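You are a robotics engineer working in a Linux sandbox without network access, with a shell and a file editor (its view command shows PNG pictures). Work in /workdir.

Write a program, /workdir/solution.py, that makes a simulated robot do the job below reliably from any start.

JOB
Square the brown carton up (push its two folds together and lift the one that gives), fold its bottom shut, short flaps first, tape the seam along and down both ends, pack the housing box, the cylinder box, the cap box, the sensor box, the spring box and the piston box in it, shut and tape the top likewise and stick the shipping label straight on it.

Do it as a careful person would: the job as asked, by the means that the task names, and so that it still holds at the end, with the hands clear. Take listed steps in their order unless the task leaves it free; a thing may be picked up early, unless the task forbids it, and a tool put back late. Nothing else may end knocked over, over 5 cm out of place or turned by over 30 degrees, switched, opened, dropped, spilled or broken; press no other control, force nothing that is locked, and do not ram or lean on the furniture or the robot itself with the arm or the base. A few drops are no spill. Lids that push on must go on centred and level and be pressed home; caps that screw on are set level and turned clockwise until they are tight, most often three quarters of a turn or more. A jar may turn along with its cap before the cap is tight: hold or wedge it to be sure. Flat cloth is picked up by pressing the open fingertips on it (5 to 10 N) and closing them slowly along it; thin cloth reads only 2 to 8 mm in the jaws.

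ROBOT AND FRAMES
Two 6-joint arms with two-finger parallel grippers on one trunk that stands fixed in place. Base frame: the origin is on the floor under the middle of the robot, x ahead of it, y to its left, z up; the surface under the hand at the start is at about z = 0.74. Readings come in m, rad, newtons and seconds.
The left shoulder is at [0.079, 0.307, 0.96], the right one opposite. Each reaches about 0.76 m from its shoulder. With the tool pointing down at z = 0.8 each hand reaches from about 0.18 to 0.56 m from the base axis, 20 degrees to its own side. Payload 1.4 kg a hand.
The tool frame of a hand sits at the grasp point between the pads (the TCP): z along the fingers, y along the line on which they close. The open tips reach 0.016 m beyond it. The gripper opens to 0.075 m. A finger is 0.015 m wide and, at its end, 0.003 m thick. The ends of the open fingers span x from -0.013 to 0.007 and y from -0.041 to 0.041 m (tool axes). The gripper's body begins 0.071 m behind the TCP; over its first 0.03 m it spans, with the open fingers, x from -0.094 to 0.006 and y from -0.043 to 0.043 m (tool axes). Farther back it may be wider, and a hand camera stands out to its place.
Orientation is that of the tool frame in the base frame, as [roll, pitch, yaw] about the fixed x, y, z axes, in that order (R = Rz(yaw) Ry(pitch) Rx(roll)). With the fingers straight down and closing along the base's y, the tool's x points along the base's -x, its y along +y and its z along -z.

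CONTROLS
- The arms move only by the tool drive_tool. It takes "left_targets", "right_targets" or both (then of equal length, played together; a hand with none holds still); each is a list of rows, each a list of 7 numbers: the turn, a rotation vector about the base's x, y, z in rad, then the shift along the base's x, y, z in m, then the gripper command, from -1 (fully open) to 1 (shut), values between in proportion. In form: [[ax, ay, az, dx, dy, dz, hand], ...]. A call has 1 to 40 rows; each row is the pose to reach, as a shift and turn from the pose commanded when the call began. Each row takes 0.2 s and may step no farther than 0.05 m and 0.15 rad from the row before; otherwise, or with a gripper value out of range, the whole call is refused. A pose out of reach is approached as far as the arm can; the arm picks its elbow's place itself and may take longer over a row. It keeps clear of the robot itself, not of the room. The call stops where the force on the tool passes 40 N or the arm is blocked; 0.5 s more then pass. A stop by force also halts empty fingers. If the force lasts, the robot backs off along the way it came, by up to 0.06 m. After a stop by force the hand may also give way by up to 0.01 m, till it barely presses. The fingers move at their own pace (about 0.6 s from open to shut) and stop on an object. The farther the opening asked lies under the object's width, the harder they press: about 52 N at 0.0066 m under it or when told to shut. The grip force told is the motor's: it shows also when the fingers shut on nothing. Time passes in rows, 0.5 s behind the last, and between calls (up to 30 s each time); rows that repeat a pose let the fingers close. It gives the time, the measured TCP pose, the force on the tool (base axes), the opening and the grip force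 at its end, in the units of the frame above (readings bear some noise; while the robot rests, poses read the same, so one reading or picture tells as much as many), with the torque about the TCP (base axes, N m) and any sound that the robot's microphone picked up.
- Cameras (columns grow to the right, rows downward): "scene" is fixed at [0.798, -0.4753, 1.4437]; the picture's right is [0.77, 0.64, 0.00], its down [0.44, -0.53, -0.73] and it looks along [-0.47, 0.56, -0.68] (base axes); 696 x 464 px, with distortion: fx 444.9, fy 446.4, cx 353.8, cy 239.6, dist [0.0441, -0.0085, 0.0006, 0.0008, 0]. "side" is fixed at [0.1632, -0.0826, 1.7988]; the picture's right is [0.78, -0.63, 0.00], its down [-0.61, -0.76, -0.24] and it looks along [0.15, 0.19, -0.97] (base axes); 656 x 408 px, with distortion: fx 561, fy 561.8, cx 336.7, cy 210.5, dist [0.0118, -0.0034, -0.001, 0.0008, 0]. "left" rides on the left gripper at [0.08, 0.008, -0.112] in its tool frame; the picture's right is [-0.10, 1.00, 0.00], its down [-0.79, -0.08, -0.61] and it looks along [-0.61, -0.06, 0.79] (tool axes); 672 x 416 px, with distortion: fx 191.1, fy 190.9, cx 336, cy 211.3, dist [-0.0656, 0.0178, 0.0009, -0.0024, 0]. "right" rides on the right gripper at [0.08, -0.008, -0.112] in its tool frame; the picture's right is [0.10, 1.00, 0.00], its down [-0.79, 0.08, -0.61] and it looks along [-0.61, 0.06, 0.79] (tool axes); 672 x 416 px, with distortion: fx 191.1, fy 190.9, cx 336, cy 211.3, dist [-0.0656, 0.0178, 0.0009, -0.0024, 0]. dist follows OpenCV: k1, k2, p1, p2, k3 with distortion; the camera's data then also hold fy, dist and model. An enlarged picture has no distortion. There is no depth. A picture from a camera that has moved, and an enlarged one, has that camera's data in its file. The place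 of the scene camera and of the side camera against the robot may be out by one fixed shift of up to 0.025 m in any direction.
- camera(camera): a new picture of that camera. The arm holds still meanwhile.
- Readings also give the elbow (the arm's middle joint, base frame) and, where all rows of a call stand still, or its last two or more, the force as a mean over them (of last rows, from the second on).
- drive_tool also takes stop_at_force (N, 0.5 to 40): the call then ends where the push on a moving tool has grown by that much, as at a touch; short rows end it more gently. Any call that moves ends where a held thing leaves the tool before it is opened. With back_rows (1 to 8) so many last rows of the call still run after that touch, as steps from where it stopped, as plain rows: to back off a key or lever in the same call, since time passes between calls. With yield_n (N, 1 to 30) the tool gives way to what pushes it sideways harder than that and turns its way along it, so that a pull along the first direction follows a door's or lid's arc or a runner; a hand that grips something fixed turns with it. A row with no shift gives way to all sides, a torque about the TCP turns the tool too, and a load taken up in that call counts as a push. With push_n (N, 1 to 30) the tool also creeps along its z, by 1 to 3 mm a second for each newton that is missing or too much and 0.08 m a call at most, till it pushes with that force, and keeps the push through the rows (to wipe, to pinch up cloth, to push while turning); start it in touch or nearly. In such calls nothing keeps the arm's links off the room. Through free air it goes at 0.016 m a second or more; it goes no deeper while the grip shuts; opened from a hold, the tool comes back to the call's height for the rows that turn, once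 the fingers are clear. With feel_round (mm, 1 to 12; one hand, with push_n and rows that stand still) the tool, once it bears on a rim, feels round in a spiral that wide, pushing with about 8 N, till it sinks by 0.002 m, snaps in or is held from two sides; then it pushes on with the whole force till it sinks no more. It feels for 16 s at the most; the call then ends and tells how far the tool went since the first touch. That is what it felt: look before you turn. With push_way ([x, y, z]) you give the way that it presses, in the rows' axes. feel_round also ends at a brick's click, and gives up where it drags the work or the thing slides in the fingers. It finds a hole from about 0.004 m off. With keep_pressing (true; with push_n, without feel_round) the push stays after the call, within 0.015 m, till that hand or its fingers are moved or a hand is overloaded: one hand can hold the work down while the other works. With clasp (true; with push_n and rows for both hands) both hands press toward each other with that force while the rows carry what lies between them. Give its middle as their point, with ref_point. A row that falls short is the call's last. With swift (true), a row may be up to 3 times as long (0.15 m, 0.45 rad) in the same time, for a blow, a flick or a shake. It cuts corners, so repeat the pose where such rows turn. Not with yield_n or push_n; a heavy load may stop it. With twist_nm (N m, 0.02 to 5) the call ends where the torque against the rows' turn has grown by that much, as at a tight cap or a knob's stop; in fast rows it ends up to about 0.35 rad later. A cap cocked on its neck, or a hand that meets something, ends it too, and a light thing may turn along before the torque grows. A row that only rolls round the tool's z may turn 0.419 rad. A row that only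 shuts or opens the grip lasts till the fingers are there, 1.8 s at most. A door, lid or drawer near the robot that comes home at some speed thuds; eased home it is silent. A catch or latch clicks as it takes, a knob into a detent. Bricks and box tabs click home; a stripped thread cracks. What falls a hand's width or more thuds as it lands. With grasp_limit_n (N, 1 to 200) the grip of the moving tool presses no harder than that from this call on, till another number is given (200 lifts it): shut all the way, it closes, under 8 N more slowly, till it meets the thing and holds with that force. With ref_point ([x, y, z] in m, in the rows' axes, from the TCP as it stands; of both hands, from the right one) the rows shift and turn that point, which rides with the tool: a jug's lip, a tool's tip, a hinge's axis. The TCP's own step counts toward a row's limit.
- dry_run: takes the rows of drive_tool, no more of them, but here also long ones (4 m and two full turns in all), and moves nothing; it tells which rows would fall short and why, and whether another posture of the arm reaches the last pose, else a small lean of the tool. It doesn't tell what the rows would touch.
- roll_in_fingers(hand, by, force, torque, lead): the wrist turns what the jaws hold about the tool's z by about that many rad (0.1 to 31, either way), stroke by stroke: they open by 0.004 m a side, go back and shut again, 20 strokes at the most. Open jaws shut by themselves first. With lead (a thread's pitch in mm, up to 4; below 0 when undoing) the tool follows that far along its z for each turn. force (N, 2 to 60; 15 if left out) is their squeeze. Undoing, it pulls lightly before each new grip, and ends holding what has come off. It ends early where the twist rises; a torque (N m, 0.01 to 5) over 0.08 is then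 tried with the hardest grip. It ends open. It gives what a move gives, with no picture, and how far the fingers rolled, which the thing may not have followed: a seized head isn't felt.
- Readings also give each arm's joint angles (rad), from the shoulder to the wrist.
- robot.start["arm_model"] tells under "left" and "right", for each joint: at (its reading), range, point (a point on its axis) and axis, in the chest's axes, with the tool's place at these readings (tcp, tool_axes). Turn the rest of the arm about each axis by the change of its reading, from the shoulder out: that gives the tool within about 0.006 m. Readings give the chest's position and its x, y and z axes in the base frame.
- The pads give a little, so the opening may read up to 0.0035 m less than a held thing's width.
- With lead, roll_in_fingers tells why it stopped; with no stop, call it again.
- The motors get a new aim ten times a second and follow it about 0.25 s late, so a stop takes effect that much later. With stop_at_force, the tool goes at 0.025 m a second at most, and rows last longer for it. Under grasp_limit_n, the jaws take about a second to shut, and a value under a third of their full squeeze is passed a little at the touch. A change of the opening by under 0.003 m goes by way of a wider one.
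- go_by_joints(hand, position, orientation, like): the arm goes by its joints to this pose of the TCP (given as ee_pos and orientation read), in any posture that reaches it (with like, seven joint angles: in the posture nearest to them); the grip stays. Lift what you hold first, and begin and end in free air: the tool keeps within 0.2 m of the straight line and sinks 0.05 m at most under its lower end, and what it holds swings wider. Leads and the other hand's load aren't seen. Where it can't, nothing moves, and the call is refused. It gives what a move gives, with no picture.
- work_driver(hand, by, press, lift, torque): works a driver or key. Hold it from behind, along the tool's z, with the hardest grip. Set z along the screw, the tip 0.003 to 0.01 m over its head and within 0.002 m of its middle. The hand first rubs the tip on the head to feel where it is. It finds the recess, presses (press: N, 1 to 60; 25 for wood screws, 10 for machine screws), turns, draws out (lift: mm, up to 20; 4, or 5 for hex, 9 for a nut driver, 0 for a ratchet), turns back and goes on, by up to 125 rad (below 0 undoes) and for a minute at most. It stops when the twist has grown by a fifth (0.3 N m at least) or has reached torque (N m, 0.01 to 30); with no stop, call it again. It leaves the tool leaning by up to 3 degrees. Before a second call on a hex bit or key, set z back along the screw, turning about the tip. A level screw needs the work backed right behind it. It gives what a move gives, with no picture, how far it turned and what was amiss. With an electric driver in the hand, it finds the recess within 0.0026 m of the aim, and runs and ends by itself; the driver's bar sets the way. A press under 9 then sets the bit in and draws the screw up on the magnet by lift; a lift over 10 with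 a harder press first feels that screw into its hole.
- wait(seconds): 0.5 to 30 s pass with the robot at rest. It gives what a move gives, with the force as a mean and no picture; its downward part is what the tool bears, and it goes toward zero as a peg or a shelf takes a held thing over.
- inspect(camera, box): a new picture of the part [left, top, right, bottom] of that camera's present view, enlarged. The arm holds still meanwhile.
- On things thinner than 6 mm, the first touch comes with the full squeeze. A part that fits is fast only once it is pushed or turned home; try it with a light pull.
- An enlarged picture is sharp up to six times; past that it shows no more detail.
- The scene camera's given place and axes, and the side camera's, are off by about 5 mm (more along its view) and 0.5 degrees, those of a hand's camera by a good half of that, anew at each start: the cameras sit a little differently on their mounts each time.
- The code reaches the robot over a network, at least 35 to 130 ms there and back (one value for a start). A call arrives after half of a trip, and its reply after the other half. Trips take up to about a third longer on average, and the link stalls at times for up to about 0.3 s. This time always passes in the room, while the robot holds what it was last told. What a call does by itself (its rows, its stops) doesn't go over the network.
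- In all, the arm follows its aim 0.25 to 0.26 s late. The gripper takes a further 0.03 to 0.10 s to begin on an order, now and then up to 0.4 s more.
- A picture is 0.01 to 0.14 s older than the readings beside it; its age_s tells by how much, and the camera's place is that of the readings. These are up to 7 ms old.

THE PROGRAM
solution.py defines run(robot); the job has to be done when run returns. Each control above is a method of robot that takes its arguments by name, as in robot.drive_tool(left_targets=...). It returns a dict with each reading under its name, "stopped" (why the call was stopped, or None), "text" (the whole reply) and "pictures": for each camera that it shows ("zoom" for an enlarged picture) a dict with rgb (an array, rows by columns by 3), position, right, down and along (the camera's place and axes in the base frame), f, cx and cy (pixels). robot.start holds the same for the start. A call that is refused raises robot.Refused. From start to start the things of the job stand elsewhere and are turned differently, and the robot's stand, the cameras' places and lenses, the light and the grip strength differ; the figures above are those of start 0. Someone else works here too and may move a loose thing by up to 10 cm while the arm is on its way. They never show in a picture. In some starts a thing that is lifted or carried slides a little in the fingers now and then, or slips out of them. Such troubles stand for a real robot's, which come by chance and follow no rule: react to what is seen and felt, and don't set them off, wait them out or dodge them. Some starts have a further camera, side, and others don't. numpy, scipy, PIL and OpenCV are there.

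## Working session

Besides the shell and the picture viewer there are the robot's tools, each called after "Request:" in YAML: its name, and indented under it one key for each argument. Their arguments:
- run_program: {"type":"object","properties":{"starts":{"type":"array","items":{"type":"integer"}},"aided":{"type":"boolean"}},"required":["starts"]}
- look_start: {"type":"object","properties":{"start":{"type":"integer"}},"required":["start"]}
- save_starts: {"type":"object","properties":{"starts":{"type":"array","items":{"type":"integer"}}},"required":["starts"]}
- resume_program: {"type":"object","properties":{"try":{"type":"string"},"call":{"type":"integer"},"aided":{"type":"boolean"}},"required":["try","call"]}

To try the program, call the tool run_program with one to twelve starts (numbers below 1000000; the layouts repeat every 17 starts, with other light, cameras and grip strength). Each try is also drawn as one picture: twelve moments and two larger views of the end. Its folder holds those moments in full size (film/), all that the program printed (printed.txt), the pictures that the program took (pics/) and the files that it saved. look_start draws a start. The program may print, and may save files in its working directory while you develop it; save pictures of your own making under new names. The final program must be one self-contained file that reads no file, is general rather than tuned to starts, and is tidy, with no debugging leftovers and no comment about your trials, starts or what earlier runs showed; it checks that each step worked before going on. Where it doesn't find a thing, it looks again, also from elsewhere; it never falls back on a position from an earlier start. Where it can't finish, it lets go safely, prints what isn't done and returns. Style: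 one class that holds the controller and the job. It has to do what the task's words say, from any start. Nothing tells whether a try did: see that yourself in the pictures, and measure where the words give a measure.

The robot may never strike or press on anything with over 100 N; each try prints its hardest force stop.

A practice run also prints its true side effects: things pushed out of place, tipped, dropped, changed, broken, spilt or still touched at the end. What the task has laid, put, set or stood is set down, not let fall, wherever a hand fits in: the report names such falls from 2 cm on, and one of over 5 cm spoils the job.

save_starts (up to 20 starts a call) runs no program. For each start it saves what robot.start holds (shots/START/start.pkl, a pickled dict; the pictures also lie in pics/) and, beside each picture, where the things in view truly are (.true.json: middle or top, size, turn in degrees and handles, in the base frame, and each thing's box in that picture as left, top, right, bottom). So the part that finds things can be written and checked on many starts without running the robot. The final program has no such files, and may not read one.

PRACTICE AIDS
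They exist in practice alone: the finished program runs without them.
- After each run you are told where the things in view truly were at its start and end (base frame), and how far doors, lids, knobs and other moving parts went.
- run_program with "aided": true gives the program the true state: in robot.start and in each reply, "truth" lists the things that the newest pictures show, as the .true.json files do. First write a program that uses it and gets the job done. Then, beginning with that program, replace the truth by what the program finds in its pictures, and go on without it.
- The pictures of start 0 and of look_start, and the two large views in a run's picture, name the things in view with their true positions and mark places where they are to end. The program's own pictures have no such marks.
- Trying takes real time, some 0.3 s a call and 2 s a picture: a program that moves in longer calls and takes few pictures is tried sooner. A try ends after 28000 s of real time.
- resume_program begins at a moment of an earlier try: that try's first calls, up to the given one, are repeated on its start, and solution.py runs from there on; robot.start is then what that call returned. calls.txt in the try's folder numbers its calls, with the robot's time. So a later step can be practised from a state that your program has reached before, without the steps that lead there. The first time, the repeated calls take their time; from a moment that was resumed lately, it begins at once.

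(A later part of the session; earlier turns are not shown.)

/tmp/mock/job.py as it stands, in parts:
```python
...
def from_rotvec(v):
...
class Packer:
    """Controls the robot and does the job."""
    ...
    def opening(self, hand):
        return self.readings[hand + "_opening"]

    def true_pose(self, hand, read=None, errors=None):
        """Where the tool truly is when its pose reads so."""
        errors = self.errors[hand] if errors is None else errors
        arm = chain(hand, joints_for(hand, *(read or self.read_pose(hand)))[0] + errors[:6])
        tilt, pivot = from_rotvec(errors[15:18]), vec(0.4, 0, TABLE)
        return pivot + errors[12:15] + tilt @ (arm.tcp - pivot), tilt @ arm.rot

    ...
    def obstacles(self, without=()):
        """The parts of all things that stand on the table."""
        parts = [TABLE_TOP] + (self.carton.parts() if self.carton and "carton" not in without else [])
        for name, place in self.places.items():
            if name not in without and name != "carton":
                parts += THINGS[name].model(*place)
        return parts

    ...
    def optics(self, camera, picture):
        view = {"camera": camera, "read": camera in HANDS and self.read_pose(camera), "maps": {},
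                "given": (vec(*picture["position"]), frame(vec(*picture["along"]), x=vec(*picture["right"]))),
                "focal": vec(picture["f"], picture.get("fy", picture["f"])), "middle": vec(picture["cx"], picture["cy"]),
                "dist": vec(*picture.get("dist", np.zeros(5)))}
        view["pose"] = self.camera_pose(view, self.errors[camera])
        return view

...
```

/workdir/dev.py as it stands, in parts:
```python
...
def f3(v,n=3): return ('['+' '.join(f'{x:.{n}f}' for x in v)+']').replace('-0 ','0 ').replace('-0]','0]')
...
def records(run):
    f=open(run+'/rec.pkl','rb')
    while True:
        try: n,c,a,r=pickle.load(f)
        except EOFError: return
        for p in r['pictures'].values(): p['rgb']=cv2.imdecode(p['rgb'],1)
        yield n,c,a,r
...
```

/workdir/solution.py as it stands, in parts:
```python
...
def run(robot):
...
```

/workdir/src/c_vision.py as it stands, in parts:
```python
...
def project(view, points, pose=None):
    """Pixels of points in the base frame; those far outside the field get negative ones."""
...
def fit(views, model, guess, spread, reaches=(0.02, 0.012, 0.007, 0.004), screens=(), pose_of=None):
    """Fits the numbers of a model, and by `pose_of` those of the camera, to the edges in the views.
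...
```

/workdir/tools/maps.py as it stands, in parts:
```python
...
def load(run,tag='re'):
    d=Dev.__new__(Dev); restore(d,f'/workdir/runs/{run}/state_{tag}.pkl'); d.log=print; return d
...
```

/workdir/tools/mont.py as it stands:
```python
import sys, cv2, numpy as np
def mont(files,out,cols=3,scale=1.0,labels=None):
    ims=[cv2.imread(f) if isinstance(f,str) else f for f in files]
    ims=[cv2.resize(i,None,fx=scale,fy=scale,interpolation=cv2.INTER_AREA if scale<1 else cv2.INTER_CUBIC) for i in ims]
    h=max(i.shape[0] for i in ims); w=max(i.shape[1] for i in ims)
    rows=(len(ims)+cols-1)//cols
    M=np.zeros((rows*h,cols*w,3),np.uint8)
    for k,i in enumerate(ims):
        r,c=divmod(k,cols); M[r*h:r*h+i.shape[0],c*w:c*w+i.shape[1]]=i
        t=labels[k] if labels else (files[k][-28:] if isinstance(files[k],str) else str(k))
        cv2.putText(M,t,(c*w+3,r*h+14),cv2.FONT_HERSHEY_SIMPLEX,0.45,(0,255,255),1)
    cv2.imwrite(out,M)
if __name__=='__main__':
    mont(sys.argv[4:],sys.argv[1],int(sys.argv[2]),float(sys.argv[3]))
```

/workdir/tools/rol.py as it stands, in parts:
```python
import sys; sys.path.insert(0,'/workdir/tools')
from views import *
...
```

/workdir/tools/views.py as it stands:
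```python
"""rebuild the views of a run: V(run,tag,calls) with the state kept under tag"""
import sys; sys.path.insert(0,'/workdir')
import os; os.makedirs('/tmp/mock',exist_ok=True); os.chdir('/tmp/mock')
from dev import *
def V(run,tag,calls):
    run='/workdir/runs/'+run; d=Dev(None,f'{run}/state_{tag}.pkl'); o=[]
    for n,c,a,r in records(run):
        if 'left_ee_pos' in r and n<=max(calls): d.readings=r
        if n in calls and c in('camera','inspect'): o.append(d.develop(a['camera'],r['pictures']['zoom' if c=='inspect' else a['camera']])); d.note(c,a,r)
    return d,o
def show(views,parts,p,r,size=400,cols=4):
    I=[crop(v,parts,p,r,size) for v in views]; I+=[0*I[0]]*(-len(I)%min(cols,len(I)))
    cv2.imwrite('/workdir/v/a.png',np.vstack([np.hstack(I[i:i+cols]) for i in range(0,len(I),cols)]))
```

```bash
cd /workdir; grep -n "^def fit" -A45 src/c_vision.py | sed -n 1,50p; cat > /tmp/t3.py <<'E'
import sys; sys.path.insert(0,'/workdir/tools')
from views import *
d,vs=V('081_start51','fail69',[62,63,64,65]); 
for v in vs:
    p,R=v['pose']; x,cov,sh=fit([v],lambda x:d.obstacles()[1:],np.zeros(6),np.repeat([.01,.02],3),pose_of=lambda x:(p+x[:3],from_rotvec(x[3:])@R))
    print(v['camera'],f3(x[:3]*1e3,1),f3(np.degrees(x[3:]),1),round(sh,2),f3(np.sqrt(np.diag(cov))[:3]*1e3,1))
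d,vs=V('081_start51','survey',[3,5,7,10,22,24,26,28]); I=[]
for v in vs:
    p,R=d.true_pose(v['camera'],v['read']); t=p+np.array([FINGERTIP,FINGERTIP*(1,-1,1)])@R.T; px=project(v,t); c=px.mean(0).astype(int)
    im=cv2.resize(v['rgb'][c[1]-12:c[1]+20,c[0]-62:c[0]+62,::-1].astype(np.uint8),None,fx=4,fy=4,interpolation=cv2.INTER_CUBIC)
    for q in px: cv2.circle(im,tuple(((q-c+(62.5,12.5))*4).astype(int).tolist()),1,(0,0,255),-1)
    I.append(im)
cv2.imwrite('/workdir/v/a.png',np.hstack([np.vstack(I[:4]),np.vstack(I[4:])]))
E
python /tmp/t3.py
```

```text
317:def fit(views, model, guess, spread, reaches=(0.02, 0.012, 0.007, 0.004), screens=(), pose_of=None):
318-    """Fits the numbers of a model, and by `pose_of` those of the camera, to the edges in the views.
319-
320-    `spread` gives the guess's standard deviations, or its covariance. Returns the numbers, their
321-    covariance and the share of the outline that was found where the model puts it.
322-    """
323-    guess, spread = np.array(guess, float), np.array(spread, float)
324-    covariance = np.diag(spread ** 2) if spread.ndim == 1 else spread
325-    whiten = np.linalg.inv(np.linalg.cholesky(covariance))
326-    steps = 0.01 * np.sqrt(np.diag(covariance))
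327-
328-    def gaps(x):
329-        parts = model(x)
330-        return np.concatenate([misses(view, parts, edges, pose_of and pose_of(x))
331-                               for view, (edges, _) in zip(views, seen)])
332-
333-    def residuals(x):
334-        return np.r_[gaps(x) / noise, whiten @ (x - guess)]
335-
336-    x = guess
337-    for reach in reaches:
338-        for view in views if pose_of else ():
339-            view["pose"] = pose_of(x)
340-        seen = [sightings(view, model(x), reach, screens) for view in views]
341-        inner = np.concatenate([edges.inner for edges, _ in seen])
342-        blur = np.concatenate([1 / edges.scale for edges, _ in seen])
343-        noise = np.hypot(reach / 3, blur) * np.where(inner, 2, 1)
344-        x = least_squares(residuals, x, steps, 1, np.r_[np.full(len(noise), 0.7), np.full(len(x), np.inf)])
345-    now = residuals(x)
346-    good = np.abs(gaps(x)) < np.hypot(0.002, blur)
347-    slopes = np.column_stack([residuals(x + step) - now for step in np.diag(steps)]) / steps
348-    slopes = slopes[np.r_[good, np.ones(len(x), bool)]]
349-    return x, np.linalg.inv(slopes.T @ slopes), np.sum(good & ~inner) / (sum(n for _, n in seen) + 4)
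350-
351-
352-def search(views, model, middle, radius, yaws, screens=(), step=0.006):
353-    """Tries a model at all places within `radius` of the middle: rows of score, x, y and yaw, best first."""
354-    shifts = np.mgrid[-radius:radius + 1e-6:step, -radius:radius + 1e-6:step, 0:1].reshape(3, -1).T
355-    found = []
356-    for yaw in yaws:
357-        parts, score = model(*middle, yaw), np.zeros(len(shifts))
358-        for view in views:
359-            edges = outline({**view, "free": None}, parts, screens, 0.012)
360-            colours = np.array([part.colour for part in parts])[edges.part]
361-            for colour in set(colours):
362-                use = (colours == colour) & ~edges.inner
scene [-10.7 -2.9 6.0] [0.1 -0.7 -0.1] 0.93 [1.7 2.2 2.5]
side [4.3 -2.0 -1.2] [0.1 0.2 0.2] 0.94 [5.8 5.0 1.4]
left [-0.6 1.1 1.6] [0.1 0.2 0.1] 0.79 [0.6 0.3 0.5]
right [1.3 -2.2 1.9] [-0.2 0.1 -0.0] 0.8 [0.7 0.4 0.8]Traceback (most recent call last):
  File "/tmp/t3.py", line 13, in <module>
    cv2.imwrite('/workdir/v/a.png',np.hstack([np.vstack(I[:4]),np.vstack(I[4:])]))
                                   ~~~~~~~~~^^^^^^^^^^^^^^^^^^^^^^^^^^^^^^^^^^^^^
    return _nx.concatenate(arrs, 1, dtype=dtype, casting=casting)
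           ~~~~~~~~~~~~~~~^^^^^^^^^^^^^^^^^^^^^^^^^^^^^^^^^^^^^^^
ValueError: all the input array dimensions except for the concatenation axis must match exactly, but along dimension 0, the array at index 0 has size 512 and the array at index 1 has size 384
```

View /workdir/v/a.png

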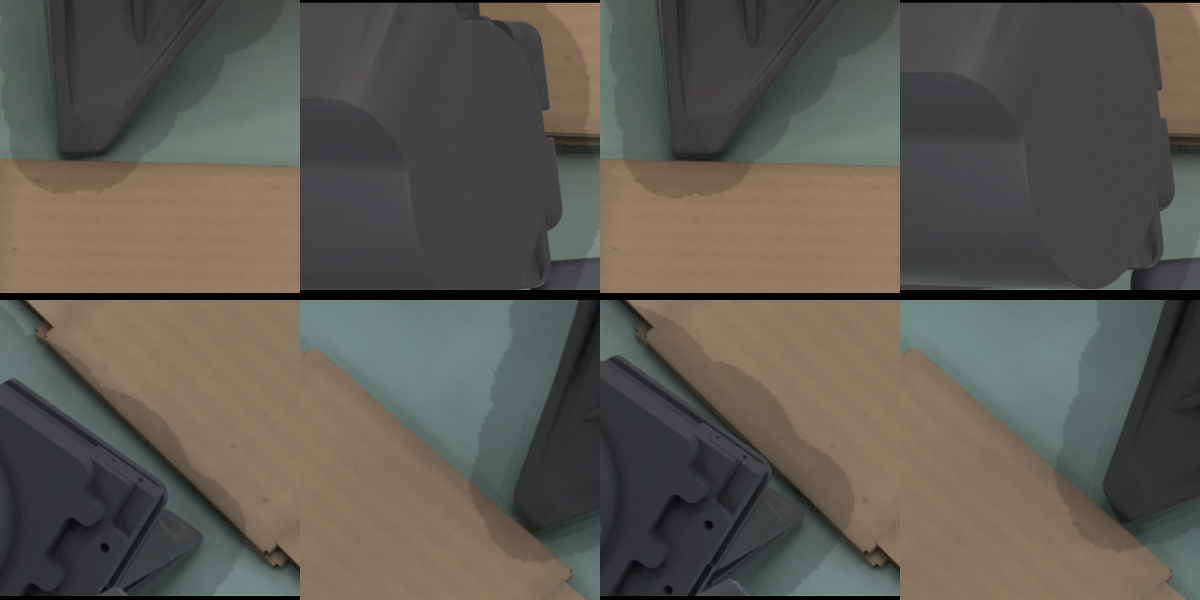

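```bash
cd /workdir; sed -i 's/np.vstack(I\[:4\]),np.vstack(I\[4:\])/np.vstack(I[:2]),np.vstack(I[4:6])/; /^d,vs=V(.081_start51.,.fail69/,/print(v/d' /tmp/t3.py; python /tmp/t3.py
```

```text
(no output)
```

View /workdir/v/a.png

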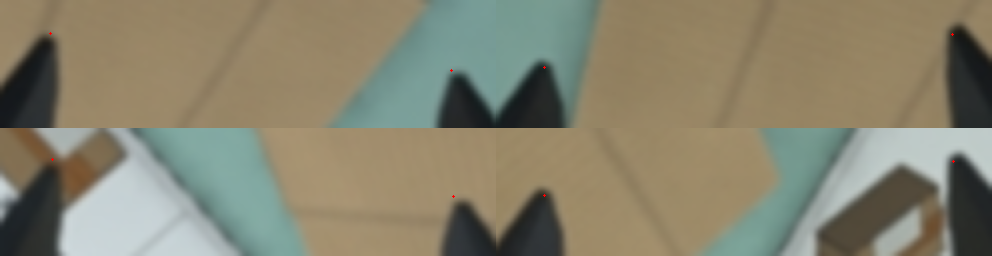

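```bash
cd /workdir; ls -d runs/048* runs/050* runs/049* runs/073* | tr '\n' ' '; cat tools/resurvey.py; cat > /tmp/t3.py <<'E'
import sys; sys.path.insert(0,'/workdir/tools')
from views import *
from multiprocessing import Pool
def f(run):
    out=[]; P={h:[] for h in HANDS}; st=pickle.load(open(run+'/state_survey.pkl','rb'))
    for n,c,a,r in records(run):
        if n==0: d=Packer(type('R',(),{'start':r}))
        if 'left_ee_pos' in r: d.readings=r
        if n>45: break
        if c=='camera' and a['camera'] in HANDS:
            h=a['camera']; v=d.optics(h,r['pictures'][h]); P[h].append((v,r['pictures'][h]['rgb'].mean(2),d.opening(h)))
    for h in HANDS:
        v=P[h][0][0]; p,R=v['read']; v['pose']=(R.T@(v['given'][0]-p),R.T@v['given'][1])
        out.append((run[14:]+h[0],v,np.array([g for _,g,_ in P[h]],np.uint8)[:,60:220,230:440],st['errors'][h],np.mean([o for _,_,o in P[h]])))
    return out
R=[r for p in('048','073','081') for r in sorted(glob.glob(f'/workdir/runs/{p}*')) if os.path.exists(r+'/state_survey.pkl')]
pickle.dump(sum(Pool(2).map(f,R),[]),open('/tmp/fing.pkl','wb'))
E
python /tmp/t3.py; cat > /tmp/t4.py <<'E'
import sys; sys.path.insert(0,'/workdir/tools')
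from views import *
D=pickle.load(open('/tmp/fing.pkl','rb'))
I=[np.max(g,0) for _,_,g,_,_ in D[-16:-8]]+[np.median(g,0).astype(np.uint8) for _,_,g,_,_ in D[-16:-12]]
cv2.imwrite('/workdir/v/a.png',np.vstack([np.hstack(I[i:i+4]) for i in(0,4,8)])); print(np.ptp([d[4] for d in D]))
E
python /tmp/t4.py
```

```text
runs/048_start0 runs/048_start1 runs/048_start12 runs/048_start13 runs/048_start14 runs/048_start16 runs/048_start3 runs/048_start4 runs/048_start5 runs/048_start6 runs/048_start7 runs/048_start9 runs/049_start17 runs/049_start22 runs/049_start30 runs/050_start17 runs/050_start22 runs/050_start30 runs/073_start35 runs/073_start37 runs/073_start38 runs/073_start40 runs/073_start41 import sys; sys.path.insert(0,'/workdir'); sys.path.insert(0,'/workdir/tools')
from dev import *
from mont import mont
from multiprocessing import Pool
class D(Dev):
    def travel(s,*a): pass
    def look(s,c):
        if len(s.V)>=20: return s.V[0]
        for n,k,a,r in s.robot.it:
            if 'left_ee_pos' in r: s.readings=r
            s.note(k,a,r); s.calls=n; s.sent={h:s.read_pose(h) for h in HANDS}
            if k=='camera': v=s.develop(c,r['pictures'][c]); s.V.append(v); return v
def one(run):
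    run=os.path.abspath(run); os.makedirs(f'/tmp/m{os.getpid()}',exist_ok=True); cwd=os.getcwd(); os.chdir(f'/tmp/m{os.getpid()}'); t=time.time()
    d=D(Replay(run)); d.V=[]
    try: d.survey()
    except Exception as e: d.log(repr(e) if isinstance(e,(RuntimeError,AttributeError)) else traceback.format_exc()[-300:])
    d.aims={h:Aim(*d.true_pose(h),WIDE) for h in HANDS}; d.n=d.calls; d.keep('survey'); os.system(f'cp state_survey.pkl {run}/state_re.pkl'); d.compare(); print(run[-14:],round(time.time()-t),open('log.txt').read().strip(),'\n   ',''.join(str(min(9,int(v.get('share',0)*10))) for v in d.V),f3(d.errors['left'][6:9]*1e3,0),f3(d.errors['right'][6:9]*1e3,0)); os.chdir(cwd)
    if os.environ.get('T'): return np.hstack([crop(v,d.obstacles()[1:],p,.09) for n in os.environ['T'].split() for p in [vec(*d.places[n][:2],.77)] for v in best_views(d.V,p,.05,2)])
if __name__=='__main__':
    r=Pool(2).map(one,sys.argv[1:],1)
    if os.environ.get('T'): cv2.imwrite('/workdir/v/a.png',np.vstack(r))
0.0006000000000000033
```

View /workdir/v/a.png

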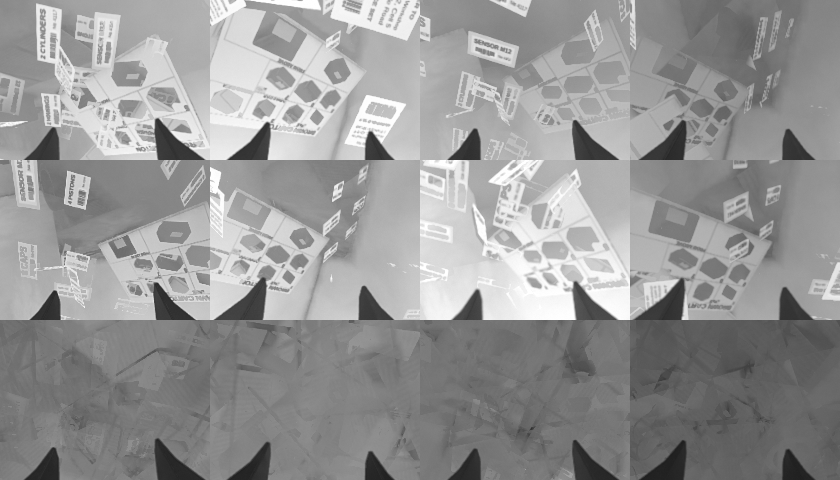

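```bash
cd /workdir && wc -l src/*.py && ls
```

```text
   101 src/a_geom.py
   105 src/b_arm.py
   436 src/c_vision.py
   123 src/d_aims.py
   418 src/e_moves.py
   345 src/f_core.py
   113 src/g_survey.py
   299 src/h_carton.py
    68 src/i_job.py
  2008 total
__pycache__
dev.py
job.py
lib.py
pics
runs
shots
solution.py
src
start0
tools
v
```

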